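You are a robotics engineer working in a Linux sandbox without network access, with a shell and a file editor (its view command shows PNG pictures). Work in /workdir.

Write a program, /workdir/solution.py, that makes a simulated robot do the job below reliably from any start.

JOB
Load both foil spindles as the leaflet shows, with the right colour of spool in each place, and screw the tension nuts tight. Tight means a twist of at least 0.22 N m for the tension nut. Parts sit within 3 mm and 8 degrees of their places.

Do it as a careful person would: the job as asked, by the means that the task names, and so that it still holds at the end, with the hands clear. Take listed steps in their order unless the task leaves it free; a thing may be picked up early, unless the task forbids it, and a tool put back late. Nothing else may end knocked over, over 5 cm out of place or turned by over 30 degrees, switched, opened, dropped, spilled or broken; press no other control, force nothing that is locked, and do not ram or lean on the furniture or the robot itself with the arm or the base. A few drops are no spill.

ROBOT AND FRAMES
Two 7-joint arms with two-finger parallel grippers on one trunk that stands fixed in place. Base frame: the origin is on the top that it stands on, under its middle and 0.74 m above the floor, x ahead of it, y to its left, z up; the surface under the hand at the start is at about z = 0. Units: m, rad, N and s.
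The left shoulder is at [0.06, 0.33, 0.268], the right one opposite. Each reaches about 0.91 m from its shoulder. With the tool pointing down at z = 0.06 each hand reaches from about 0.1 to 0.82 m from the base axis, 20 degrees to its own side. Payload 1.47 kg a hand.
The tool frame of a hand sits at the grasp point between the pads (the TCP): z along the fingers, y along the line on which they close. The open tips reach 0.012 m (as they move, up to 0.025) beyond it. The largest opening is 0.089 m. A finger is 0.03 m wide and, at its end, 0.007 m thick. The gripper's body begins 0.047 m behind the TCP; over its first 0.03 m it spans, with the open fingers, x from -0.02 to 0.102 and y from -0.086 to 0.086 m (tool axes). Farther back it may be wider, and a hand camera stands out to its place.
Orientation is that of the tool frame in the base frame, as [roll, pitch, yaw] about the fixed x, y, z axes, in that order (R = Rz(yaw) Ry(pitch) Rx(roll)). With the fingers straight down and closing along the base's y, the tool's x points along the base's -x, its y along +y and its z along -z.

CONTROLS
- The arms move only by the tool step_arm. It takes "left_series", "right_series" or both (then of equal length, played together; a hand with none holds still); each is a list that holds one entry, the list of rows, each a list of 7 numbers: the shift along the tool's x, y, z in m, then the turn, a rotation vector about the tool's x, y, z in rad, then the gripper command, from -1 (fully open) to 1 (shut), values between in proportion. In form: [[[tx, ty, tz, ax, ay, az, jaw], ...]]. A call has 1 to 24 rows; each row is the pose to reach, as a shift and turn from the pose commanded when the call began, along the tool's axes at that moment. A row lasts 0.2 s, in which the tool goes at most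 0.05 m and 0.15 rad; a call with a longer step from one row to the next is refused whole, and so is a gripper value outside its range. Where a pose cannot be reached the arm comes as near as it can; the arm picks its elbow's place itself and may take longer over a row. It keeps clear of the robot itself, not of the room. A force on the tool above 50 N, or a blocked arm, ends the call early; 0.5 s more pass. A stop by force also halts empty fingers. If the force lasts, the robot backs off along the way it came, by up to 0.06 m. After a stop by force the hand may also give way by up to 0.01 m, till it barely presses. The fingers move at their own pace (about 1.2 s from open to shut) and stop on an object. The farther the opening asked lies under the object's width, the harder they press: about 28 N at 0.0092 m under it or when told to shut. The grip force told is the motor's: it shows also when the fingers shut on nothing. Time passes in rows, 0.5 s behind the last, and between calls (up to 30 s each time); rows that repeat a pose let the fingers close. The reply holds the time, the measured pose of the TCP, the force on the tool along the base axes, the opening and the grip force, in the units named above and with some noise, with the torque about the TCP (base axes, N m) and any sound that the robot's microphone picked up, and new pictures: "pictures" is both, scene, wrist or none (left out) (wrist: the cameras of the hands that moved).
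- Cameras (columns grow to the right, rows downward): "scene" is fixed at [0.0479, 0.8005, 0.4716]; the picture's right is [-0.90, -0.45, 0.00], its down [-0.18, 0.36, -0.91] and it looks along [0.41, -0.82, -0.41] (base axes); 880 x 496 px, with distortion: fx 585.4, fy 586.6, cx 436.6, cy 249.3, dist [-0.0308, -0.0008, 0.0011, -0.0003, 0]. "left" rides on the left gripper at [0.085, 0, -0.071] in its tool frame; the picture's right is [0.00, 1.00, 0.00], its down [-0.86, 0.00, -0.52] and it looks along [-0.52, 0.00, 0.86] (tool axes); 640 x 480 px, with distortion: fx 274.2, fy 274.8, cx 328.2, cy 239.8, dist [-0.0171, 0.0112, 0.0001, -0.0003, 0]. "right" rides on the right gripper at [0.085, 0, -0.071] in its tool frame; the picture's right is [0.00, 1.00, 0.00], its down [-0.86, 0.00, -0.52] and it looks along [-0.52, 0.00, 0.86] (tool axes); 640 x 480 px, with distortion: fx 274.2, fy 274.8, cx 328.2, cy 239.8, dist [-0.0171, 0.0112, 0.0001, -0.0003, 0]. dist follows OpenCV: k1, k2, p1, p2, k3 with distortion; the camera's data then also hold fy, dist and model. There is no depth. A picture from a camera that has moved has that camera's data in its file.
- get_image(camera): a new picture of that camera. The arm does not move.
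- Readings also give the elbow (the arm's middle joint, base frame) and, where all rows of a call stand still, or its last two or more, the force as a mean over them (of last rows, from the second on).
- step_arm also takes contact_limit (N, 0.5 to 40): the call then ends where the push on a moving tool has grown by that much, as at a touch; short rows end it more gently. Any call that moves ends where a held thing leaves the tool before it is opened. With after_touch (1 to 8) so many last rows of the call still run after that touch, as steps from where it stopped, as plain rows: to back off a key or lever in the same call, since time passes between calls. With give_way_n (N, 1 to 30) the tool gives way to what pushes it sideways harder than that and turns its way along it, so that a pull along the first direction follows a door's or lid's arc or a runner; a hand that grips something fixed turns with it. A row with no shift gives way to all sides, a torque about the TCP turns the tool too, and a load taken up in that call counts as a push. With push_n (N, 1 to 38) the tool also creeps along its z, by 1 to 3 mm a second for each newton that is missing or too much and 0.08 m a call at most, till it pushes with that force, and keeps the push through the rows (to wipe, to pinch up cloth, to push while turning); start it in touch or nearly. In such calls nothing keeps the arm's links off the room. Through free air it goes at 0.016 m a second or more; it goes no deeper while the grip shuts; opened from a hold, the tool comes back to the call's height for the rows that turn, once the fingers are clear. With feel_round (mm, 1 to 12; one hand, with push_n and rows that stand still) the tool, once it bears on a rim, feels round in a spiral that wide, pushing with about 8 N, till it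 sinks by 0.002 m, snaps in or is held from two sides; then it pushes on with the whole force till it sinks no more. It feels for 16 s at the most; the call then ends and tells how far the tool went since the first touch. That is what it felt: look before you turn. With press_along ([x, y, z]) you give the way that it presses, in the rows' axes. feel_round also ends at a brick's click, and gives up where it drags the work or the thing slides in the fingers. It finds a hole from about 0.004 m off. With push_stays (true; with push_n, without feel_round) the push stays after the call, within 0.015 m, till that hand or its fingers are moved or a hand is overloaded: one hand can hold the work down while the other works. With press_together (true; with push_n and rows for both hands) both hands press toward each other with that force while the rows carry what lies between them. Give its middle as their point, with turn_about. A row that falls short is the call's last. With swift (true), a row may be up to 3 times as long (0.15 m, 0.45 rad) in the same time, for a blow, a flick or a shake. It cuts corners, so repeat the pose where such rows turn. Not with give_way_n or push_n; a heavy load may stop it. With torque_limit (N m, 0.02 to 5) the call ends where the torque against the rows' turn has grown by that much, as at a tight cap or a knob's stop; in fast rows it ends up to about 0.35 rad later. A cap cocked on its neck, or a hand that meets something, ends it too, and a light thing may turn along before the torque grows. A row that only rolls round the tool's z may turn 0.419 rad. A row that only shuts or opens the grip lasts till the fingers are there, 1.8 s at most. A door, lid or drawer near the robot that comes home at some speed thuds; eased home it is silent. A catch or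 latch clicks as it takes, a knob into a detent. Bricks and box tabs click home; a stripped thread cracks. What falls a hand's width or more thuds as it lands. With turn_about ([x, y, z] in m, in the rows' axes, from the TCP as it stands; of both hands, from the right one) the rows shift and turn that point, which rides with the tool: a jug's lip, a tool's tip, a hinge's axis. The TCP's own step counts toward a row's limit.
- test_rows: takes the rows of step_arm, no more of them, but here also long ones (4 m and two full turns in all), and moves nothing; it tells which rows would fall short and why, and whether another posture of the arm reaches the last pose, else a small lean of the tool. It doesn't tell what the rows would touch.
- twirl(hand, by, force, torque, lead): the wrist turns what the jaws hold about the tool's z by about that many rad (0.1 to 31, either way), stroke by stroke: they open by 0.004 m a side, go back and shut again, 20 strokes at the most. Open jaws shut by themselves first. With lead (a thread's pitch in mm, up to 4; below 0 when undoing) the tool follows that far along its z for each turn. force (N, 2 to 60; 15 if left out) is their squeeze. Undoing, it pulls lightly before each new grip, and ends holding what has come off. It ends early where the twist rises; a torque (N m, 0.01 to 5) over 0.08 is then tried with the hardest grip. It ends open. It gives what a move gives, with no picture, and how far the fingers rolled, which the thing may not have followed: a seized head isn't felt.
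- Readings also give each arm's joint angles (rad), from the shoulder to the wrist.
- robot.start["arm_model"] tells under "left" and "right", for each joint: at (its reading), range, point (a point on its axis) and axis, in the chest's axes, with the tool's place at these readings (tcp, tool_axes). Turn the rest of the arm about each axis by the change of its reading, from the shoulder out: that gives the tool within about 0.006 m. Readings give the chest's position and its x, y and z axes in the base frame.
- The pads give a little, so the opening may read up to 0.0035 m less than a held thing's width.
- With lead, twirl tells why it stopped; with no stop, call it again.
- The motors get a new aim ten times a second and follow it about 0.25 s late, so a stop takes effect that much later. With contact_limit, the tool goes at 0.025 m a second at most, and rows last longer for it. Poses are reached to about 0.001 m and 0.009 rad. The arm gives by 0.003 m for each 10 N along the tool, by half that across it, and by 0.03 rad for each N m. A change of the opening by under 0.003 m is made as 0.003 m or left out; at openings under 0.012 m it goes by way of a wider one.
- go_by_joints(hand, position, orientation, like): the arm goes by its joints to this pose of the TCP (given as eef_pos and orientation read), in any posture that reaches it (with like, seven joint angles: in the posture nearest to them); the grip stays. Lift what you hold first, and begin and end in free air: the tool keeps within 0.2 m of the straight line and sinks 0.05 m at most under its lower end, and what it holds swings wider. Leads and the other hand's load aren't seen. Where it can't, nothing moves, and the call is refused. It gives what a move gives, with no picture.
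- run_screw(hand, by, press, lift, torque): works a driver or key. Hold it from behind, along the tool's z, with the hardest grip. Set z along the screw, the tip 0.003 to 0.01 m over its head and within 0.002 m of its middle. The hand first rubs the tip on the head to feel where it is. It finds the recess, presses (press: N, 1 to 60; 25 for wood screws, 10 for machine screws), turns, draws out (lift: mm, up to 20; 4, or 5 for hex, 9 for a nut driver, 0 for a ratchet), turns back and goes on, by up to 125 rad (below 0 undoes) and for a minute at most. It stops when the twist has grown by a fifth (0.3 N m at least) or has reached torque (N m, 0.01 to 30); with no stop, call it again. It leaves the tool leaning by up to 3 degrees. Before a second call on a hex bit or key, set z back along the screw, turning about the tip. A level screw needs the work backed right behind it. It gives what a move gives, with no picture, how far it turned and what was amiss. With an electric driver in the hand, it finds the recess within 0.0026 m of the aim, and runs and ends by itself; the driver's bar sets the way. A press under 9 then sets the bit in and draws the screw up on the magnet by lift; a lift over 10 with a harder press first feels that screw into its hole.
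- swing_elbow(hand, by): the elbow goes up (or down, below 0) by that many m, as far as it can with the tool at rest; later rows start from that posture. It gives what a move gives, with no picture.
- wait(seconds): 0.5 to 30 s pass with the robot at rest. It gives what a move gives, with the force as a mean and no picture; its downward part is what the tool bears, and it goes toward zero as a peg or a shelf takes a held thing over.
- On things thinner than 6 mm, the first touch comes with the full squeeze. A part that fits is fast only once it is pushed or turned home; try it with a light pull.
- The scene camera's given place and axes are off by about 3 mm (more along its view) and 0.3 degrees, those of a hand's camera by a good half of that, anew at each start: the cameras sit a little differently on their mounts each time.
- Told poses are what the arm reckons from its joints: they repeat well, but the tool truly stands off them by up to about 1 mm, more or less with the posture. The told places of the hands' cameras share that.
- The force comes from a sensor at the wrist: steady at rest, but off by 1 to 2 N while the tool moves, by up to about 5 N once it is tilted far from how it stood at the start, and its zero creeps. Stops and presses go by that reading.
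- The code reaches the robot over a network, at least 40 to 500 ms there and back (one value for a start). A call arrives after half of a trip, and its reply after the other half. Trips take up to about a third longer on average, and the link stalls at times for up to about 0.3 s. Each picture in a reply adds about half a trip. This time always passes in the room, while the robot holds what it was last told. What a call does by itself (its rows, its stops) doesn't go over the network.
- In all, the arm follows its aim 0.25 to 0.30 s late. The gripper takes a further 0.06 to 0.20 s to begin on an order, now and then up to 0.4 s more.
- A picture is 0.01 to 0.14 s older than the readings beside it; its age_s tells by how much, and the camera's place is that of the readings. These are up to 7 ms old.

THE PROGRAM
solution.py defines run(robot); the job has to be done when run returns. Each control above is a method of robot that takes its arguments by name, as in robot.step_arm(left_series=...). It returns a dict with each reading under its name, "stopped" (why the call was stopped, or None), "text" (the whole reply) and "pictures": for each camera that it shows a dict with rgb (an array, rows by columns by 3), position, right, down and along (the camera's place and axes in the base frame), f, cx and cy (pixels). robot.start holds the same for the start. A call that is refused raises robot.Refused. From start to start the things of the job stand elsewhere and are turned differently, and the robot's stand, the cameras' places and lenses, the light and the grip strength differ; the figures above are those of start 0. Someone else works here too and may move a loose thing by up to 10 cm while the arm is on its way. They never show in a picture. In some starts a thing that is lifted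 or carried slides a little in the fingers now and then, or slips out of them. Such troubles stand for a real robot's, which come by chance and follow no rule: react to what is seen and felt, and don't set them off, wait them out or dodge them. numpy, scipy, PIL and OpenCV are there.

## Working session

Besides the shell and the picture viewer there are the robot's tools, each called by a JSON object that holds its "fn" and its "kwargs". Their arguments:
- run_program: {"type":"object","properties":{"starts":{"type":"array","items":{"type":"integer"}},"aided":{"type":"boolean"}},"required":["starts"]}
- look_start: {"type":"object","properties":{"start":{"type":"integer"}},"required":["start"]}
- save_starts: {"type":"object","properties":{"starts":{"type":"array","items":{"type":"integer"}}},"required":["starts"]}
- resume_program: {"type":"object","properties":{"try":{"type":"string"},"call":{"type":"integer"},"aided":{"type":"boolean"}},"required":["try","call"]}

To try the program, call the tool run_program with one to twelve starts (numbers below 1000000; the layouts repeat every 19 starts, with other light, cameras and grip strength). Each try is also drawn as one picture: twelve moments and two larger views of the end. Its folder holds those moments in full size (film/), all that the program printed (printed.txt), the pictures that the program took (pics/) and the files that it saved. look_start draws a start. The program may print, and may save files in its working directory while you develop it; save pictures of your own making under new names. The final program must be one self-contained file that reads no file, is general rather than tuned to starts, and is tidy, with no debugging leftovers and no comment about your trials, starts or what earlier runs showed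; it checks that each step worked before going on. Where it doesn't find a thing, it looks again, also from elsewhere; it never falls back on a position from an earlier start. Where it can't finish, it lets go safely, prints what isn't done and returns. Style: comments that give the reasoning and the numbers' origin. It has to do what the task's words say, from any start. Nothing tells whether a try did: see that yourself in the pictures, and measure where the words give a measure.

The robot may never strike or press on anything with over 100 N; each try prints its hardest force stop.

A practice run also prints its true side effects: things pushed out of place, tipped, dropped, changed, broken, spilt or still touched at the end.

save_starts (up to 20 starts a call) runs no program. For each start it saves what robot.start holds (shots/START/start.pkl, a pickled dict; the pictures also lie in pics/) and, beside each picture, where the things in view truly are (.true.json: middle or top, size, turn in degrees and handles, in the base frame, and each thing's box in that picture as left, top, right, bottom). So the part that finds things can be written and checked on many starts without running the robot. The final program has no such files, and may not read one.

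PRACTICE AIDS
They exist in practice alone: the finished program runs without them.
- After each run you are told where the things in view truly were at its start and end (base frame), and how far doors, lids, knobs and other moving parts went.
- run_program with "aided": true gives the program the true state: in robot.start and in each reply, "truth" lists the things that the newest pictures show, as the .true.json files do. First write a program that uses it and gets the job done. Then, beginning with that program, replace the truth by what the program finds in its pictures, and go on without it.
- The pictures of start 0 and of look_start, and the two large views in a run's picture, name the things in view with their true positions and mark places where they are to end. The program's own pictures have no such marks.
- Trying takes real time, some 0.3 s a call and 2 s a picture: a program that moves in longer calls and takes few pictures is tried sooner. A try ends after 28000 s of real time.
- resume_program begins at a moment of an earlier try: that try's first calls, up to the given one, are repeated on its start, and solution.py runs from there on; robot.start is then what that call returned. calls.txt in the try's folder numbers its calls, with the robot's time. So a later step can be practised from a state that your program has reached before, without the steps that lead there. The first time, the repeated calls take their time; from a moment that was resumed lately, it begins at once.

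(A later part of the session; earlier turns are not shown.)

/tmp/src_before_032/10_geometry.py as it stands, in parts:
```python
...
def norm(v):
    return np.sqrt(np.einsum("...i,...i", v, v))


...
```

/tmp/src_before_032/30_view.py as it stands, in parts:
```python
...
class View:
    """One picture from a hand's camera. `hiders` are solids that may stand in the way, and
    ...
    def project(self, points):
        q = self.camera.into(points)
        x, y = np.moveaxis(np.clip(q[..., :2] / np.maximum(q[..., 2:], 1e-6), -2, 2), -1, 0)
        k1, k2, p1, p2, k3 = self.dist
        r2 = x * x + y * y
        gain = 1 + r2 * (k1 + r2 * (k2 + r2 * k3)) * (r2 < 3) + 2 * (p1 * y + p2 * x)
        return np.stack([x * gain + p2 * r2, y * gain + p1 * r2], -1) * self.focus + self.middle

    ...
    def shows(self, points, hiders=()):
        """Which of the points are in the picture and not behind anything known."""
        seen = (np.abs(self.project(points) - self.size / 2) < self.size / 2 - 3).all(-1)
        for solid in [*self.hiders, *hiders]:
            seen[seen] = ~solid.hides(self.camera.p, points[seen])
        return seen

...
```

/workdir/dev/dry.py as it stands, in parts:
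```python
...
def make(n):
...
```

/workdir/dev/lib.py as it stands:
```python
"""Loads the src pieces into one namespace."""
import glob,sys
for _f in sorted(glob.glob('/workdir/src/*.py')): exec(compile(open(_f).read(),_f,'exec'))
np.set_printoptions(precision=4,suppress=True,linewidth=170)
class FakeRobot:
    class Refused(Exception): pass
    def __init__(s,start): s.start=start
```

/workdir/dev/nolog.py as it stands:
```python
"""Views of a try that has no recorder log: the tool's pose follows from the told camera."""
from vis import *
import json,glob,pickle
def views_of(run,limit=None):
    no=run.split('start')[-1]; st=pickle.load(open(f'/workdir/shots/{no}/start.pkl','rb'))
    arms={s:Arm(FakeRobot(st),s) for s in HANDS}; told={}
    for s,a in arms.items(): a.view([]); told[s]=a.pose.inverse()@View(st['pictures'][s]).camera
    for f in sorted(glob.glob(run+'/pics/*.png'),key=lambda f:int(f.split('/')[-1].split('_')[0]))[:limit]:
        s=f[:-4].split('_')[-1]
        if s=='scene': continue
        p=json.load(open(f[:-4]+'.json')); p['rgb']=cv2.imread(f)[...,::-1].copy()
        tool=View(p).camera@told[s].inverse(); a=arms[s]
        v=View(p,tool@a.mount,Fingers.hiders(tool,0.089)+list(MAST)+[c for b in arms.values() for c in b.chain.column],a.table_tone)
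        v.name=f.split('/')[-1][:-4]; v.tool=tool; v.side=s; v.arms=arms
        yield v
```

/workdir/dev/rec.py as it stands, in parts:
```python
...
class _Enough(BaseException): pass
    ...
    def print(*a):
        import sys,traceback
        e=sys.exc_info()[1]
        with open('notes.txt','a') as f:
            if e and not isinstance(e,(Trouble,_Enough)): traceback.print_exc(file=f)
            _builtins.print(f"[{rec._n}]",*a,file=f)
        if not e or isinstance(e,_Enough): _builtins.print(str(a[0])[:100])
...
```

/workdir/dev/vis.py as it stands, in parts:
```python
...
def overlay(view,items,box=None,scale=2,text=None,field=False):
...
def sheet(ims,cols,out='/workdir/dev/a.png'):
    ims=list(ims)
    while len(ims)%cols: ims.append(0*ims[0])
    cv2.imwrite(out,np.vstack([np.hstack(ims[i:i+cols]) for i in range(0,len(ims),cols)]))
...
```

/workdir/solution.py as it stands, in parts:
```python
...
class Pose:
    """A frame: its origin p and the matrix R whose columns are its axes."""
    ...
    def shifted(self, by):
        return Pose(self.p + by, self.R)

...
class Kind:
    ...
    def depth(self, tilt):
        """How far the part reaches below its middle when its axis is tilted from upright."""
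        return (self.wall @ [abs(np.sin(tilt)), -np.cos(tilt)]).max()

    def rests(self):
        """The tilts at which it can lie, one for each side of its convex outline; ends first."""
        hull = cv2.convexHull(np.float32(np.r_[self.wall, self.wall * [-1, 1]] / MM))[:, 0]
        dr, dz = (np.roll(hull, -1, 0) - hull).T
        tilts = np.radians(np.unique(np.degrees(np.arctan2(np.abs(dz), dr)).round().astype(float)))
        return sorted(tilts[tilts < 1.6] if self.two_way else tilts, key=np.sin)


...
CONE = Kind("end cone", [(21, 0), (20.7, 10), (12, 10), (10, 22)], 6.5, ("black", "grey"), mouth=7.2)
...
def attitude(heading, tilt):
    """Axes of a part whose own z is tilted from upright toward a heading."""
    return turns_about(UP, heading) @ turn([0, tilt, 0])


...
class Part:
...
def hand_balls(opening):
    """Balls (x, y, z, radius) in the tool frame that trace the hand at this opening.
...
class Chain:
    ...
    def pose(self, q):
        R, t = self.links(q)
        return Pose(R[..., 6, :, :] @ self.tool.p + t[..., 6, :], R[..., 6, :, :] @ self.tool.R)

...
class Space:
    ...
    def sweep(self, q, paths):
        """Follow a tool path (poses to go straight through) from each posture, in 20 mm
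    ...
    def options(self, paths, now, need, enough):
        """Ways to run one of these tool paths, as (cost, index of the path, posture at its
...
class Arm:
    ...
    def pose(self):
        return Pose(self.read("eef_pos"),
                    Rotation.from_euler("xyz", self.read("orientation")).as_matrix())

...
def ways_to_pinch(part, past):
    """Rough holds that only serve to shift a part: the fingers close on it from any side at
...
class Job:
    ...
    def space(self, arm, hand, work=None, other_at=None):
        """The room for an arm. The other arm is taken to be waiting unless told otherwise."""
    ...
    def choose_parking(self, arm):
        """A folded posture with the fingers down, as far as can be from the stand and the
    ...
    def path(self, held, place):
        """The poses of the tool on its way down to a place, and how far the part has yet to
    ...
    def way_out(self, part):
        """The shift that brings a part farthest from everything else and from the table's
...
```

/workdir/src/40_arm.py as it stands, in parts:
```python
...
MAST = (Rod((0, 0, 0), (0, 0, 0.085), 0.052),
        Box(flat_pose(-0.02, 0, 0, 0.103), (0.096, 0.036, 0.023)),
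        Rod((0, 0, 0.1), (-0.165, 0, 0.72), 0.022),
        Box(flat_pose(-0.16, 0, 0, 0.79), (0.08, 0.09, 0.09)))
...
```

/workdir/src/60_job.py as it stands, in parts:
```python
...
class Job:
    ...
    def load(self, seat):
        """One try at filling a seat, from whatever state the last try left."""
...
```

{"fn": "run_program", "kwargs": {"starts": [461593,494391,455674,90249,925895,553710,252093,564840,468868,899110,927361,977370]}}

```text
start 461593: the program ran to its end; ended at 809 s after 407 calls; force stops 0; side effects: none; picture: runs/036_start461593/film.png
truly, at the start (base frame, m): spindle stand middle [0.526, -0.144, 0.085], turned 71.0 degrees; brake disc middle [0.39, 0.317, 0.005], turned 65.0 degrees; end cone middle [0.367, -0.237, 0.011], turned -72.0 degrees; wide foil spool middle [0.276, -0.245, 0.025], turned 38.0 degrees; double cone middle [0.226, 0.158, 0.017], turned -74.0 degrees; narrow foil spool middle [0.362, 0.18, 0.015], turned -149.0 degrees; end cone middle [0.134, 0.233, 0.011], turned -115.0 degrees; tension spring middle [0.227, -0.028, 0.01], turned -49.0 degrees; brake disc middle [0.236, -0.318, 0.005], turned -1.0 degrees; end cone middle [0.348, -0.366, 0.011], turned -96.0 degrees; narrow foil spool middle [0.395, -0.463, 0.015], turned 80.0 degrees; double cone middle [0.109, -0.228, 0.017], turned 65.0 degrees; wide foil spool middle [0.342, 0.082, 0.025], turned 104.0 degrees; tension spring middle [0.092, -0.042, 0.01], turned 108.0 degrees; tension nut middle [0.209, 0.036, 0.008], turned 94.0 degrees; tension nut middle [0.236, -0.492, 0.008], turned 5.0 degrees
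truly, at the end (base frame, m): spindle stand middle [0.526, -0.144, 0.085], turned 71.0 degrees; brake disc middle [0.506, -0.202, 0.021], turned -45.0 degrees; end cone middle [0.547, -0.085, 0.037], turned -27.0 degrees; wide foil spool middle [0.505, -0.202, 0.061], turned 98.0 degrees; double cone middle [0.505, -0.202, 0.091], turned -134.0 degrees; narrow foil spool middle [0.505, -0.202, 0.111], turned -89.0 degrees; end cone middle [0.505, -0.202, 0.125], turned 140.0 degrees; tension spring middle [0.547, -0.085, 0.146], turned -119.0 degrees; brake disc middle [0.546, -0.085, 0.021], turned -121.0 degrees; end cone middle [0.505, -0.202, 0.037], turned -56.0 degrees; narrow foil spool middle [0.547, -0.085, 0.051], turned 155.0 degrees; double cone middle [0.546, -0.085, 0.071], turned 125.0 degrees; wide foil spool middle [0.547, -0.085, 0.101], turned 59.0 degrees; end cone middle [0.546, -0.085, 0.125], turned 70.0 degrees; tension spring middle [0.505, -0.202, 0.146], turned 62.0 degrees; tension nut middle [0.546, -0.085, 0.164], turned -9.0 degrees
putting the tension spring on the left spindle: the tension spring is not as it was seen before
putting the tension nut on the left spindle: the tension nut is not to be seen in its place
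Both spindles are loaded and tight.

start 494391: the program ran to its end; ended at 919 s after 418 calls; force stops 0; side effects: none; picture: runs/036_start494391/film.png
truly, at the start (base frame, m): spindle stand middle [0.429, 0.107, 0.085], turned -94.0 degrees; brake disc middle [0.308, -0.08, 0.005], turned 177.0 degrees; end cone middle [0.341, 0.471, 0.011], turned 128.0 degrees; wide foil spool middle [0.48, -0.097, 0.025], turned -117.0 degrees; double cone middle [0.247, 0.223, 0.017], turned 144.0 degrees; narrow foil spool middle [0.439, 0.398, 0.015], turned -69.0 degrees; end cone middle [0.233, 0.37, 0.011], turned -79.0 degrees; tension spring middle [0.555, 0.154, 0.01], turned 22.0 degrees; brake disc middle [0.491, -0.225, 0.005], turned -92.0 degrees; end cone middle [0.367, -0.36, 0.011], turned 26.0 degrees; narrow foil spool middle [0.384, -0.214, 0.015], turned -42.0 degrees; double cone middle [0.191, 0.123, 0.017], turned -1.0 degrees; wide foil spool middle [0.389, 0.306, 0.025], turned -69.0 degrees; end cone middle [0.207, -0.27, 0.011], turned -125.0 degrees; tension spring middle [0.295, -0.203, 0.01], turned 139.0 degrees; tension nut middle [0.316, 0.283, 0.008], turned 171.0 degrees
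truly, at the end (base frame, m): spindle stand middle [0.429, 0.106, 0.085], turned -94.0 degrees; brake disc middle [0.432, 0.168, 0.021], turned -179.0 degrees; end cone middle [0.433, 0.169, 0.037], turned 52.0 degrees; wide foil spool middle [0.433, 0.168, 0.061], turned -131.0 degrees; double cone middle [0.433, 0.168, 0.091], turned 160.0 degrees; narrow foil spool middle [0.433, 0.169, 0.111], turned -130.0 degrees; end cone middle [0.425, 0.044, 0.125], turned -139.0 degrees; tension spring middle [0.425, 0.044, 0.146], turned -23.0 degrees; brake disc middle [0.425, 0.044, 0.021], turned -77.0 degrees; end cone middle [0.425, 0.045, 0.037], turned -123.0 degrees; narrow foil spool middle [0.425, 0.045, 0.051], turned -79.0 degrees; double cone middle [0.425, 0.044, 0.071], turned 30.0 degrees; wide foil spool middle [0.425, 0.044, 0.101], turned -84.0 degrees; end cone middle [0.433, 0.168, 0.125], turned 28.0 degrees; tension spring middle [0.433, 0.168, 0.146], turned -143.0 degrees; tension nut middle [0.433, 0.168, 0.164], turned 141.0 degrees
putting the end cone on the left spindle: the way down for the end cone is not free
Both spindles are loaded and tight.

start 455674: the program ran to its end; ended at 757 s after 368 calls; force stops 0; side effects: none; picture: runs/036_start455674/film.png
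truly, at the start (base frame, m): spindle stand middle [0.453, -0.035, 0.085], turned -90.0 degrees; brake disc middle [0.339, 0.178, 0.005], turned -135.0 degrees; end cone middle [0.194, 0.069, 0.011], turned -134.0 degrees; wide foil spool middle [0.446, -0.218, 0.025], turned -38.0 degrees; double cone middle [0.582, 0.015, 0.017], turned 165.0 degrees; narrow foil spool middle [0.451, 0.3, 0.015], turned -84.0 degrees; end cone middle [0.143, 0.231, 0.011], turned -84.0 degrees; tension spring middle [0.415, 0.226, 0.01], turned -166.0 degrees; brake disc middle [0.321, -0.059, 0.005], turned 157.0 degrees; end cone middle [0.153, -0.203, 0.011], turned -73.0 degrees; narrow foil spool middle [0.595, -0.295, 0.015], turned 173.0 degrees; double cone middle [0.566, -0.166, 0.017], turned -146.0 degrees; wide foil spool middle [0.481, 0.168, 0.025], turned -47.0 degrees; end cone middle [0.276, -0.266, 0.011], turned -125.0 degrees; tension spring middle [0.589, -0.075, 0.01], turned 34.0 degrees; tension nut middle [0.228, 0.351, 0.008], turned -93.0 degrees
truly, at the end (base frame, m): spindle stand middle [0.453, -0.035, 0.085], turned -90.0 degrees; brake disc middle [0.453, -0.097, 0.021], turned 165.0 degrees; end cone middle [0.453, 0.026, 0.037], turned -94.0 degrees; wide foil spool middle [0.453, 0.027, 0.061], turned -23.0 degrees; double cone middle [0.453, 0.027, 0.091], turned -164.0 degrees; narrow foil spool middle [0.452, 0.026, 0.111], turned -113.0 degrees; end cone middle [0.453, 0.027, 0.125], turned -40.0 degrees; tension spring middle [0.453, 0.027, 0.146], turned 179.0 degrees; brake disc middle [0.453, 0.026, 0.021], turned 176.0 degrees; end cone middle [0.453, -0.097, 0.037], turned -45.0 degrees; narrow foil spool middle [0.454, -0.097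, 0.051], turned -126.0 degrees; double cone middle [0.453, -0.097, 0.071], turned -102.0 degrees; wide foil spool middle [0.453, -0.097, 0.101], turned -78.0 degrees; end cone middle [0.453, -0.097, 0.125], turned -125.0 degrees; tension spring middle [0.453, -0.098, 0.146], turned 64.0 degrees; tension nut middle [0.453, 0.027, 0.164], turned -122.0 degrees
Both spindles are loaded and tight.

start 90249: the program ran to its end; ended at 791 s after 401 calls; force stops 0; side effects: none; picture: runs/036_start90249/film.png
truly, at the start (base frame, m): 
truly, at the end (base frame, m): spindle stand middle [0.437, 0.074, 0.085], turned -91.0 degrees; brake disc middle [0.436, 0.012, 0.021], turned -153.0 degrees; end cone middle [0.438, 0.136, 0.037], turned 7.0 degrees; wide foil spool middle [0.438, 0.137, 0.061], turned 152.0 degrees; double cone middle [0.435, 0.012, 0.071], turned 174.0 degrees; narrow foil spool middle [0.437, 0.136, 0.111], turned -62.0 degrees; end cone middle [0.435, 0.012, 0.125], turned 167.0 degrees; tension spring middle [0.438, 0.136, 0.146], turned 129.0 degrees; brake disc middle [0.438, 0.136, 0.021], turned -1.0 degrees; end cone middle [0.435, 0.012, 0.037], turned 25.0 degrees; narrow foil spool middle [0.436, 0.012, 0.051], turned -69.0 degrees; double cone middle [0.438, 0.137, 0.091], turned -50.0 degrees; wide foil spool middle [0.435, 0.011, 0.101], turned 74.0 degrees; end cone middle [0.437, 0.136, 0.125], turned -33.0 degrees; tension spring middle [0.435, 0.012, 0.146], turned 90.0 degrees; tension nut middle [0.435, 0.012, 0.164], turned -136.0 degrees
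putting the tension spring on the right spindle: the tension spring is not in the fingers
putting the tension spring on the right spindle: the tension spring had to be drawn into the open
Both spindles are loaded and tight.

start 925895: the program ran to its end; ended at 903 s after 394 calls; force stops 0; side effects: none; picture: runs/036_start925895/film.png
truly, at the start (base frame, m): spindle stand middle [0.518, -0.146, 0.085], turned 92.0 degrees; brake disc middle [0.325, -0.075, 0.005], turned -123.0 degrees; end cone middle [0.263, 0.057, 0.011], turned -61.0 degrees; wide foil spool middle [0.351, -0.26, 0.025], turned -73.0 degrees; double cone middle [0.31, 0.274, 0.017], turned 25.0 degrees; narrow foil spool middle [0.407, 0.161, 0.015], turned -72.0 degrees; end cone middle [0.223, 0.134, 0.011], turned -95.0 degrees; tension spring middle [0.422, -0.056, 0.01], turned 107.0 degrees; brake disc middle [0.26, -0.39, 0.005], turned -18.0 degrees; end cone middle [0.391, -0.546, 0.011], turned -59.0 degrees; narrow foil spool middle [0.415, -0.431, 0.015], turned 77.0 degrees; double cone middle [0.51, -0.336, 0.017], turned 73.0 degrees; wide foil spool middle [0.394, 0.057, 0.025], turned 44.0 degrees; end cone middle [0.264, -0.455, 0.011], turned -89.0 degrees; tension spring middle [0.249, -0.139, 0.01], turned 0.0 degrees; tension nut middle [0.338, 0.194, 0.008], turned -93.0 degrees
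truly, at the end (base frame, m): spindle stand middle [0.518, -0.146, 0.085], turned 92.0 degrees; brake disc middle [0.516, -0.085, 0.021], turned -65.0 degrees; end cone middle [0.52, -0.209, 0.037], turned -105.0 degrees; wide foil spool middle [0.52, -0.209, 0.061], turned -104.0 degrees; double cone middle [0.52, -0.209, 0.091], turned -4.0 degrees; narrow foil spool middle [0.52, -0.209, 0.111], turned 3.0 degrees; end cone middle [0.516, -0.085, 0.125], turned -52.0 degrees; tension spring middle [0.516, -0.085, 0.146], turned 136.0 degrees; brake disc middle [0.52, -0.208, 0.021], turned -9.0 degrees; end cone middle [0.516, -0.085, 0.037], turned -57.0 degrees; narrow foil spool middle [0.516, -0.084, 0.051], turned 47.0 degrees; double cone middle [0.516, -0.084, 0.071], turned 13.0 degrees; wide foil spool middle [0.516, -0.084, 0.101], turned 58.0 degrees; end cone middle [0.52, -0.208, 0.125], turned -30.0 degrees; tension spring middle [0.52, -0.209, 0.146], turned 75.0 degrees; tension nut middle [0.52, -0.208, 0.164], turned 162.0 degrees
putting the end cone on the left spindle: the end cone is no longer between the fingers
putting the end cone on the right spindle: the end cone is not as it was seen before
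Both spindles are loaded and tight.

start 553710: the program ran to its end; ended at 832 s after 381 calls; force stops 0; side effects: none; picture: runs/036_start553710/film.png
truly, at the start (base frame, m): 
truly, at the end (base frame, m): spindle stand middle [0.484, 0.05, 0.085], turned -160.0 degrees; brake disc middle [0.542, 0.07, 0.021], turned 33.0 degrees; end cone middle [0.542, 0.071, 0.037], turned 105.0 degrees; wide foil spool middle [0.543, 0.071, 0.061], turned 52.0 degrees; double cone middle [0.542, 0.071, 0.091], turned 132.0 degrees; narrow foil spool middle [0.542, 0.07, 0.111], turned -149.0 degrees; end cone middle [0.542, 0.07, 0.125], turned -106.0 degrees; tension spring middle [0.426, 0.029, 0.146], turned 118.0 degrees; brake disc middle [0.425, 0.03, 0.021], turned 127.0 degrees; narrow foil spool middle [0.425, 0.029, 0.051], turned 17.0 degrees; double cone middle [0.425, 0.029, 0.071], turned 40.0 degrees; wide foil spool middle [0.426, 0.029, 0.101], turned 91.0 degrees; end cone middle [0.426, 0.029, 0.125], turned -112.0 degrees; tension spring middle [0.543, 0.071, 0.146], turned -143.0 degrees; tension nut middle [0.425, 0.029, 0.164], turned -62.0 degrees; tension nut middle [0.542, 0.071, 0.164], turned -98.0 degrees
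putting the end cone on the right spindle: the end cone is not to be seen in its place
Both spindles are loaded and tight.

start 252093: the program ran to its end; ended at 984 s after 457 calls; force stops 0; side effects: none; picture: runs/036_start252093/film.png
truly, at the start (base frame, m): spindle stand middle [0.219, 0.065, 0.085], turned -158.0 degrees; end cone middle [-0.02, 0.211, 0.011], turned 89.0 degrees; wide foil spool middle [0.263, -0.205, 0.025], turned 15.0 degrees; double cone middle [0.319, 0.402, 0.017], turned 122.0 degrees; narrow foil spool middle [0.231, 0.342, 0.015], turned 119.0 degrees; end cone middle [0.209, 0.266, 0.011], turned -97.0 degrees; tension spring middle [0.316, 0.33, 0.01], turned 169.0 degrees; brake disc middle [0.424, -0.017, 0.005], turned 24.0 degrees; end cone middle [0.172, -0.123, 0.011], turned -82.0 degrees; narrow foil spool middle [0.361, -0.25, 0.015], turned -59.0 degrees; double cone middle [0.022, -0.12, 0.017], turned -119.0 degrees; wide foil spool middle [0.28, 0.218, 0.025], turned -172.0 degrees; end cone middle [0.039, -0.233, 0.011], turned -84.0 degrees; tension spring middle [0.253, -0.106, 0.01], turned 0.0 degrees; tension nut middle [0.199, 0.2, 0.008], turned 179.0 degrees; spindle leaflet middle [0.473, 0.325, 0.133], turned -93.0 degrees
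truly, at the end (base frame, m): spindle stand middle [0.219, 0.065, 0.085], turned -158.0 degrees; brake disc middle [0.161, 0.042, 0.021], turned 72.0 degrees; end cone middle [0.161, 0.042, 0.037], turned -45.0 degrees; wide foil spool middle [0.276, 0.088, 0.061], turned -179.0 degrees; double cone middle [0.277, 0.087, 0.091], turned 77.0 degrees; narrow foil spool middle [0.277, 0.088, 0.111], turned 119.0 degrees; end cone middle [0.277, 0.088, 0.125], turned -81.0 degrees; tension spring middle [0.276, 0.088, 0.146], turned 121.0 degrees; brake disc middle [0.276, 0.088, 0.021], turned 60.0 degrees; end cone middle [0.277, 0.088, 0.037], turned -53.0 degrees; narrow foil spool middle [0.161, 0.042, 0.051], turned -60.0 degrees; double cone middle [0.161, 0.042, 0.071], turned -14.0 degrees; wide foil spool middle [0.161, 0.041, 0.101], turned 128.0 degrees; end cone middle [0.162, 0.042, 0.125], turned -173.0 degrees; tension spring middle [0.161, 0.042, 0.146], turned -1.0 degrees; tension nut middle [0.161, 0.042, 0.164], turned 73.0 degrees
putting the brake disc on the right spindle: the brake disc is not in the fingers
putting the brake disc on the right spindle: the brake disc is not to be seen in its place
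putting the tension nut on the left spindle: the tension nut is not in the fingers
Both spindles are loaded and tight.

start 564840: the program ran to its end; ended at 736 s after 359 calls; force stops 0; side effects: none; picture: runs/036_start564840/film.png
truly, at the start (base frame, m): 
truly, at the end (base frame, m): spindle stand middle [0.49, -0.163, 0.085], turned 147.0 degrees; brake disc middle [0.542, -0.196, 0.021], turned -73.0 degrees; end cone middle [0.438, -0.13, 0.037], turned -89.0 degrees; wide foil spool middle [0.543, -0.196, 0.061], turned 24.0 degrees; double cone middle [0.542, -0.197, 0.091], turned 129.0 degrees; narrow foil spool middle [0.542, -0.197, 0.111], turned 122.0 degrees; end cone middle [0.438, -0.13, 0.125], turned -74.0 degrees; tension spring middle [0.438, -0.13, 0.146], turned 176.0 degrees; brake disc middle [0.438, -0.13, 0.021], turned 1.0 degrees; end cone middle [0.543, -0.196, 0.037], turned 2.0 degrees; narrow foil spool middle [0.438, -0.13, 0.051], turned 152.0 degrees; double cone middle [0.439, -0.13, 0.071], turned 46.0 degrees; wide foil spool middle [0.438, -0.129, 0.101], turned 127.0 degrees; end cone middle [0.542, -0.196, 0.125], turned -73.0 degrees; tension spring middle [0.543, -0.197, 0.146], turned 30.0 degrees; tension nut middle [0.438, -0.13, 0.164], turned -2.0 degrees
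Both spindles are loaded and tight.

start 468868: the program ran to its end; ended at 865 s after 386 calls; force stops 0; side effects: none; picture: runs/036_start468868/film.png
truly, at the start (base frame, m): spindle stand middle [0.44, 0.099, 0.085], turned 166.0 degrees; brake disc middle [0.243, 0.242, 0.005], turned 143.0 degrees; end cone middle [0.227, 0.13, 0.011], turned -117.0 degrees; wide foil spool middle [0.459, -0.095, 0.025], turned 178.0 degrees; double cone middle [0.182, 0.381, 0.017], turned 78.0 degrees; narrow foil spool middle [0.36, 0.327, 0.015], turned -107.0 degrees; end cone middle [0.234, 0.463, 0.011], turned -119.0 degrees; tension spring middle [0.392, 0.451, 0.01], turned 169.0 degrees; brake disc middle [0.225, -0.25, 0.005], turned 136.0 degrees; end cone middle [0.211, 0.056, 0.011], turned -176.0 degrees; narrow foil spool middle [0.565, -0.119, 0.015], turned 89.0 degrees; wide foil spool middle [0.349, 0.238, 0.025], turned 146.0 degrees; tension spring middle [0.412, -0.038, 0.01], turned -8.0 degrees; tension nut middle [0.304, 0.462, 0.008], turned -156.0 degrees; tension nut middle [0.335, -0.099, 0.008], turned 135.0 degrees; spindle leaflet middle [0.538, 0.46, 0.133], turned -91.0 degrees
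truly, at the end (base frame, m): spindle stand middle [0.44, 0.099, 0.085], turned 166.0 degrees; brake disc middle [0.38, 0.114, 0.021], turned 154.0 degrees; end cone middle [0.5, 0.085, 0.037], turned -149.0 degrees; wide foil spool middle [0.5, 0.085, 0.061], turned 177.0 degrees; double cone middle [0.38, 0.113, 0.071], turned 3.0 degrees; narrow foil spool middle [0.5, 0.085, 0.111], turned -163.0 degrees; end cone middle [0.38, 0.113, 0.125], turned -179.0 degrees; tension spring middle [0.379, 0.113, 0.146], turned 116.0 degrees; brake disc middle [0.5, 0.085, 0.021], turned -162.0 degrees; end cone middle [0.379, 0.114, 0.037], turned 135.0 degrees; narrow foil spool middle [0.38, 0.114, 0.051], turned 74.0 degrees; double cone middle [0.5, 0.085, 0.091], turned -175.0 degrees; wide foil spool middle [0.379, 0.114, 0.101], turned 155.0 degrees; end cone middle [0.5, 0.085, 0.125], turned -180.0 degrees; tension spring middle [0.501, 0.085, 0.146], turned -37.0 degrees; tension nut middle [0.379, 0.114, 0.164], turned 145.0 degrees
putting the double cone on the left spindle: the double cone is not in the fingers
Both spindles are loaded and tight.

start 899110: the program ran to its end; ended at 821 s after 425 calls; force stops 0; side effects: none; picture: runs/036_start899110/film.png
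truly, at the start (base frame, m): spindle stand middle [0.429, 0.107, 0.085], turned -94.0 degrees; brake disc middle [0.308, -0.08, 0.005], turned 177.0 degrees; end cone middle [0.341, 0.471, 0.011], turned 128.0 degrees; wide foil spool middle [0.48, -0.097, 0.025], turned -117.0 degrees; double cone middle [0.247, 0.223, 0.017], turned 144.0 degrees; narrow foil spool middle [0.439, 0.398, 0.015], turned -69.0 degrees; end cone middle [0.233, 0.37, 0.011], turned -79.0 degrees; tension spring middle [0.555, 0.154, 0.01], turned 22.0 degrees; brake disc middle [0.491, -0.225, 0.005], turned -92.0 degrees; end cone middle [0.367, -0.36, 0.011], turned 26.0 degrees; narrow foil spool middle [0.384, -0.214, 0.015], turned -42.0 degrees; double cone middle [0.191, 0.123, 0.017], turned -1.0 degrees; wide foil spool middle [0.389, 0.306, 0.025], turned -69.0 degrees; tension spring middle [0.295, -0.203, 0.01], turned 139.0 degrees; tension nut middle [0.316, 0.283, 0.008], turned 171.0 degrees; tension nut middle [0.302, -0.344, 0.008], turned 4.0 degrees
truly, at the end (base frame, m): spindle stand middle [0.429, 0.107, 0.085], turned -94.0 degrees; brake disc middle [0.433, 0.169, 0.021], turned -177.0 degrees; end cone middle [0.433, 0.169, 0.037], turned 52.0 degrees; wide foil spool middle [0.433, 0.169, 0.061], turned -102.0 degrees; double cone middle [0.425, 0.045, 0.071], turned 144.0 degrees; narrow foil spool middle [0.433, 0.169, 0.111], turned -129.0 degrees; end cone middle [0.425, 0.045, 0.125], turned -140.0 degrees; tension spring middle [0.425, 0.045, 0.146], turned -23.0 degrees; brake disc middle [0.425, 0.045, 0.021], turned -2.0 degrees; end cone middle [0.425, 0.045, 0.037], turned -123.0 degrees; narrow foil spool middle [0.425, 0.045, 0.051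], turned -39.0 degrees; double cone middle [0.433, 0.169, 0.091], turned -61.0 degrees; wide foil spool middle [0.425, 0.045, 0.101], turned -85.0 degrees; end cone middle [0.433, 0.169, 0.125], turned 11.0 degrees; tension spring middle [0.434, 0.169, 0.146], turned -146.0 degrees; tension nut middle [0.433, 0.169, 0.164], turned 109.0 degrees
putting the brake disc on the right spindle: the brake disc is no longer between the fingers
putting the brake disc on the right spindle: the brake disc is not as it was seen before
Both spindles are loaded and tight.

start 927361: the program ran to its end; ended at 795 s after 386 calls; force stops 0; side effects: none; picture: runs/036_start927361/film.png
truly, at the start (base frame, m): 
truly, at the end (base frame, m): spindle stand middle [0.469, 0.0, 0.085], turned -28.0 degrees; brake disc middle [0.523, -0.029, 0.021], turned 133.0 degrees; end cone middle [0.414, 0.03, 0.037], turned 15.0 degrees; wide foil spool middle [0.414, 0.03, 0.061], turned -15.0 degrees; double cone middle [0.524, -0.029, 0.071], turned 68.0 degrees; narrow foil spool middle [0.415, 0.029, 0.111], turned -23.0 degrees; end cone middle [0.524, -0.029, 0.125], turned 180.0 degrees; tension spring middle [0.524, -0.029, 0.146], turned -128.0 degrees; brake disc middle [0.414, 0.029, 0.021], turned 78.0 degrees; end cone middle [0.524, -0.029, 0.037], turned -98.0 degrees; narrow foil spool middle [0.524, -0.029, 0.051], turned -98.0 degrees; double cone middle [0.415, 0.03, 0.091], turned -137.0 degrees; wide foil spool middle [0.524, -0.029, 0.101], turned 174.0 degrees; end cone middle [0.415, 0.029, 0.125], turned -79.0 degrees; tension spring middle [0.414, 0.03, 0.146], turned 34.0 degrees; tension nut middle [0.414, 0.03, 0.164],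 turned -109.0 degrees
Both spindles are loaded and tight.

start 977370: the program ran to its end; ended at 2062 s after 803 calls; force stops 0; side effects: none; picture: runs/036_start977370/film.png
truly, at the start (base frame, m): spindle stand middle [0.231, -0.129, 0.085], turned -138.0 degrees; brake disc middle [0.137, -0.078, 0.005], turned -1.0 degrees; end cone middle [0.17, 0.036, 0.011], turned 161.0 degrees; wide foil spool middle [0.25, -0.403, 0.025], turned -38.0 degrees; double cone middle [0.218, 0.163, 0.017], turned -76.0 degrees; narrow foil spool middle [0.393, 0.137, 0.015], turned -121.0 degrees; end cone middle [0.353, 0.206, 0.011], turned -160.0 degrees; tension spring middle [0.101, 0.134, 0.01], turned 129.0 degrees; end cone middle [0.062, 0.084, 0.011], turned 139.0 degrees; narrow foil spool middle [0.037, -0.196, 0.015], turned 81.0 degrees; wide foil spool middle [0.323, 0.081, 0.025], turned 67.0 degrees; tension nut middle [0.489, 0.232, 0.008], turned 21.0 degrees; tension nut middle [-0.082, -0.288, 0.008], turned -149.0 degrees; spindle leaflet middle [0.61, 0.011, 0.133], turned -134.0 degrees; white coupling middle [0.617, 0.394, 0.009], turned -135.0 degrees; white coupling middle [0.659, 0.437, 0.009], turned -135.0 degrees
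truly, at the end (base frame, m): spindle stand middle [0.231, -0.129, 0.085], turned -138.0 degrees; brake disc middle [0.185, -0.171, 0.021], turned -44.0 degrees; wide foil spool middle [0.277, -0.087, 0.061], turned -53.0 degrees; narrow foil spool middle [0.277, -0.088, 0.111], turned -76.0 degrees; end cone middle [0.278, -0.088, 0.125], turned -101.0 degrees; tension spring middle [0.101, 0.134, 0.01], turned 129.0 degrees; brake disc middle [0.277, -0.087, 0.021], turned 105.0 degrees; narrow foil spool middle [0.185, -0.171, 0.051], turned 35.0 degrees; double cone middle [0.277, -0.087, 0.091], turned -162.0 degrees; wide foil spool middle [0.186, -0.171, 0.101], turned 67.0 degrees; end cone middle [-0.054, -0.037, 0.015], turned 30.0 degrees; tension spring middle [0.274, 0.117, 0.01], turned 45.0 degrees; tension nut middle [0.489, 0.232, 0.008], turned 21.0 degrees; tension nut middle [-0.082, -0.288, 0.008], turned -149.0 degrees
putting the end cone on the right spindle: the end cone is not in the fingers
putting the end cone on the right spindle: another part was in the way
putting the end cone on the right spindle: no way to take the end cone
putting the end cone on the right spindle: no way to take the end cone
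putting the end cone on the right spindle: no way to take the end cone
putting the end cone on the right spindle: no way to take the end cone
putting the end cone on the right spindle: no end cone is to be seen
putting the end cone on the right spindle: no way to take the end cone
putting the end cone on the right spindle: no way to take the end cone
putting the end cone on the right spindle: no way to take the end cone
putting the end cone on the right spindle: no way to take the end cone
putting the end cone on the right spindle: no way to take the end cone
putting the end cone on the right spindle: no way to take the end cone
putting the end cone on the right spindle: no way to take the end cone
putting the end cone on the right spindle: no way to take the end cone
putting the end cone on the right spindle: no way to take the end cone
putting the end cone on the right spindle: no way to take the end cone
putting the end cone on the right spindle: no way to take the end cone
putting the end cone on the right spindle: no end cone is to be seen
putting the end cone on the right spindle: no way to take the end cone
putting the end cone on the right spindle: no way to take the end cone
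putting the end cone on the right spindle: no way to take the end cone
Not done: putting the end cone on the right spindle; putting the tension spring on the left spindle; putting the tension spring on the right spindle; putting the tension nut on the left spindle; tightening the tension nut on the left spindle; putting the tension nut on the right spindle; tightening the tension nut on the right spindle
```

```bash
cd /workdir/dev && cat > t101.py <<'E'
from nolog import *
import shutil
run='/workdir/runs/036_start977370'
P=np.array([-0.054,-0.037,0.015]); c=[]
for f in sorted(glob.glob(run+'/pics/*.png'),key=lambda f:int(f.split('/')[-1].split('_')[0])):
    n=int(f.split('/')[-1].split('_')[0])
    if n<330 or 'scene' in f: continue
    p=json.load(open(f[:-4]+'.json')); p['rgb']=np.zeros((480,640,3)); v=View(p,None,MAST)
    if v.shows(P[None])[0] and v.project(P)[1]<300: c.append((norm(v.camera.p-P),f,v))
c.sort(key=lambda x:x[0]); ims=[]
for d,f,v in c[:12:2]:
    v.rgb=np.float32(cv2.imread(f)[...,::-1]); u=v.project(P).astype(int)
    ims.append(overlay(v,[],(u[0]-80,u[1]-80,u[0]+80,u[1]+80),2.5,f[-14:]+str(v.camera.p.round(2))))
sheet(ims,3)
E
python3 t101.py
```

```text
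(no output)
```

View /workdir/dev/a.png

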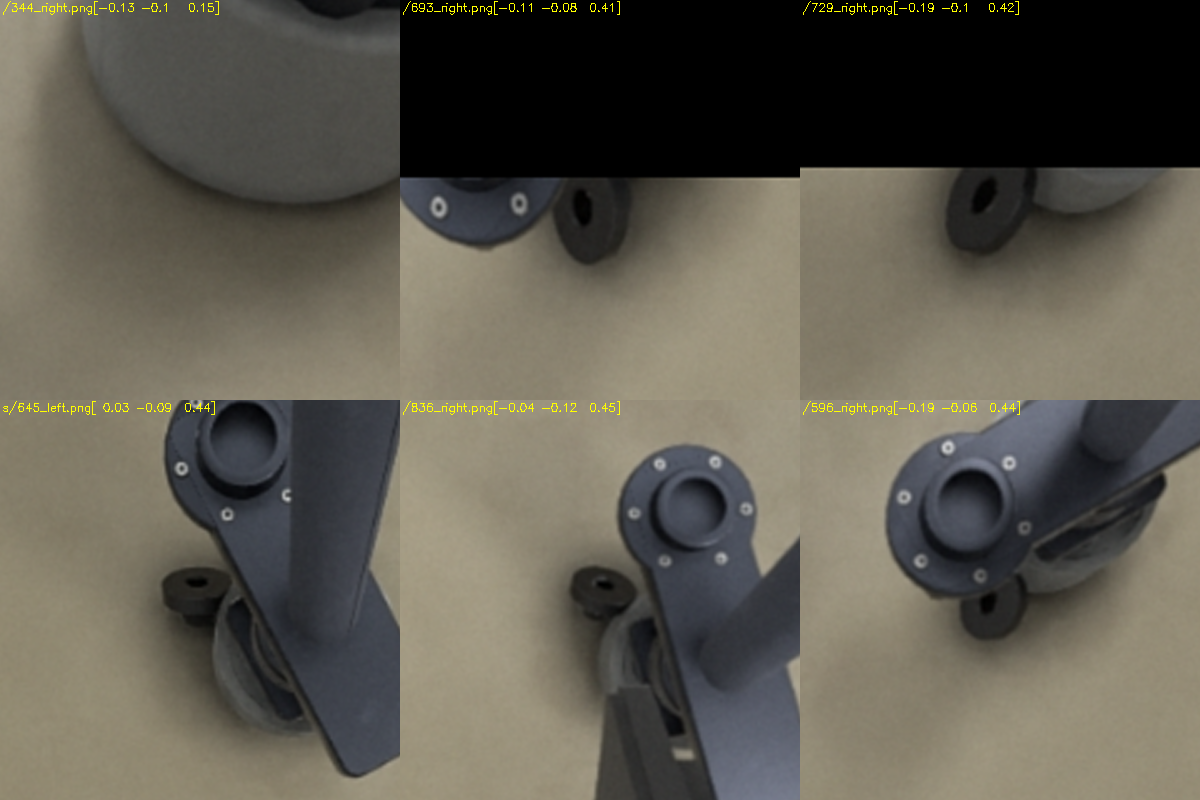

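View /workdir/runs/036_start977370/film.png

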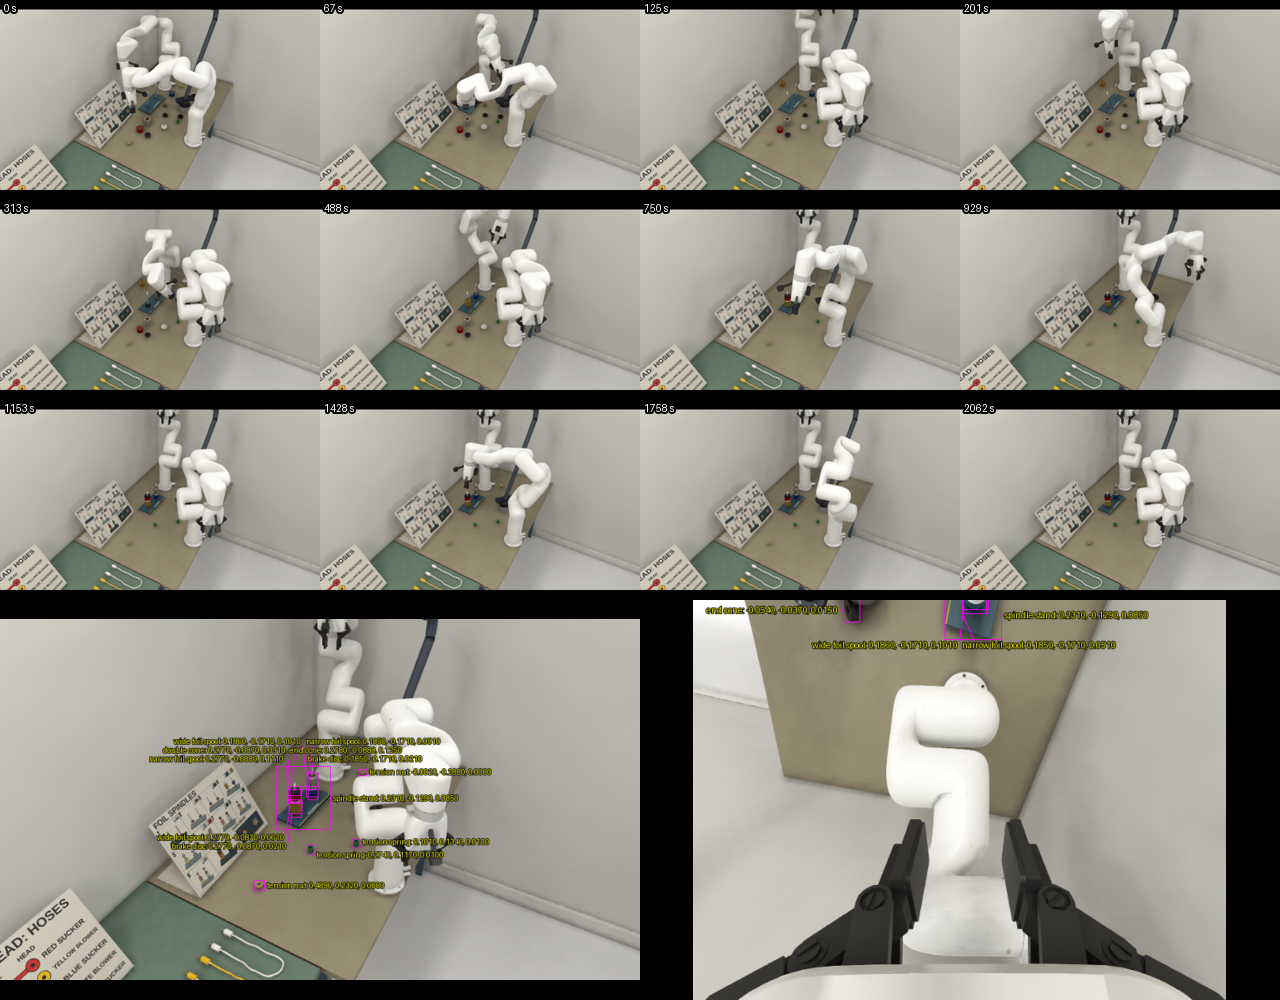

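```bash
cd /workdir && cmp solution.py dev/solution_v036.py && cat src/*.py | cmp - solution.py && echo intact; cd dev; cat > t102.py <<'E'
from dry import *
sim,job=make(29); room=job.room
for a in job.arms: job.parking[a]=job.choose_parking(a); a.reply=sim.out(a,job.parking[a]); a.aim=a.pose
room.loose=[]
print([round(np.degrees(t)) for t in CONE.rests()],[round(CONE.depth(t),4) for t in CONE.rests()])
tilt=min(CONE.rests(),key=lambda t:abs(CONE.depth(t)-0.015))
part=Part(CONE,Pose(np.array([-0.054,-0.037,CONE.depth(tilt)]),attitude(np.radians(-20),tilt))); room.loose=[part]
shift=job.way_out(part); print('shift',shift)
for name,hand in (('open',np.r_[hand_balls(0.06),hand_balls(0.02)]),('narrow',hand_balls(0.04)),('shut',hand_balls(0.0))):
  for past in (0.015,0.006,-0.004):
    out=[]
    for (held,places),arm in product(ways_to_pinch(part,past),job.arms):
        paths=[(top,low,low.shifted(shift)) for (top,low),_ in (job.path(held,p) for p in places)]
        sp=job.space(arm,hand,part.pose.p); o=sp.options(paths,arm.joints,-0.02,0.016)
        if o:
            c=sp.sweep(np.array([q for _,_,q in o]),[paths[i] for _,i,_ in o]); k=c.argmax(); T=paths[o[k][1]][1]
            out.append('%s lean%d %.1fmm'%(arm.side[0],np.degrees(np.arcsin(T.R[2,0])).round(),c[k]*1000))
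    print(name,past,out,flush=True)
E
timeout 550 python3 t102.py
```

```text
intact
[0, 180, 132, 92] [np.float64(0.011), np.float64(0.011), np.float64(0.0148), np.float64(0.0207)]
shift [-0.0495 -0.0495  0.    ]
open 0.015 ['l lean40 -7.6mm', 'r lean40 -7.6mm', 'l lean58 -7.0mm', 'r lean58 -2.6mm', 'r lean20 -11.5mm', 'l lean49 -7.0mm', 'r lean49 -7.0mm']
open 0.006 ['l lean40 -5.1mm', 'r lean40 -5.1mm', 'l lean58 -4.0mm', 'r lean58 0.8mm', 'l lean20 -18.9mm', 'r lean20 -10.0mm', 'l lean49 -7.0mm', 'r lean49 -5.0mm']
open -0.004 ['l lean40 -5.0mm', 'r lean40 -0.4mm', 'l lean58 -1.3mm', 'r lean58 4.0mm', 'l lean20 -12.6mm', 'r lean20 -10.4mm', 'l lean49 -4.8mm', 'r lean49 -4.8mm']
narrow 0.015 ['l lean40 -6.4mm', 'r lean40 -6.4mm', 'l lean58 -4.3mm', 'r lean58 -3.1mm', 'r lean20 -11.5mm', 'l lean49 -6.8mm', 'r lean49 -6.8mm']
narrow 0.006 ['l lean40 -3.9mm', 'r lean40 -3.9mm', 'l lean58 -1.3mm', 'r lean58 1.4mm', 'l lean20 -18.9mm', 'r lean20 -10.0mm', 'l lean49 -5.5mm', 'r lean49 -4.8mm']
narrow -0.004 ['l lean40 -3.4mm', 'r lean40 -0.1mm', 'l lean58 -1.3mm', 'r lean58 5.6mm', 'l lean20 -12.6mm', 'r lean20 -10.4mm', 'l lean49 -3.3mm', 'r lean49 -3.3mm']
shut 0.015 ['l lean40 -4.8mm', 'r lean40 -4.4mm', 'l lean58 -0.4mm', 'r lean58 -0.4mm', 'r lean20 -11.5mm', 'l lean49 -5.1mm', 'r lean49 -5.1mm']
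shut 0.006 ['l lean40 -2.8mm', 'r lean40 -2.4mm', 'l lean58 4.0mm', 'r lean58 4.0mm', 'l lean20 -18.9mm', 'r lean20 -10.0mm', 'l lean49 -2.7mm', 'r lean49 -2.4mm']
shut -0.004 ['l lean40 1.5mm', 'r lean40 2.4mm', 'l lean58 3.9mm', 'r lean58 8.3mm', 'l lean20 -12.6mm', 'r lean20 -10.4mm', 'l lean49 1.6mm', 'r lean49 1.6mm']
```

```bash
cd /workdir && python3 dev/ends.py 036 && cp dev/a.png dev/ends_036.png; cat dev/ends.py
```

```text
"""Contact sheet of the stand in the last film frame of each run."""
import glob,sys,cv2,json,re,numpy as np
runs=sorted(glob.glob('/workdir/runs/%s_start*'%sys.argv[1])); ims=[]
for r in runs:
    im=cv2.imread(sorted(glob.glob(r+'/film/*.png'))[-1]); im=cv2.resize(im,(660,372),interpolation=cv2.INTER_AREA)
    cv2.putText(im,r.split('start')[-1],(5,22),0,0.8,(0,0,255),2); ims.append(im)
while len(ims)%3: ims.append(0*ims[0])
cv2.imwrite('/workdir/dev/a.png',np.vstack([np.hstack(ims[i:i+3]) for i in range(0,len(ims),3)]))
```

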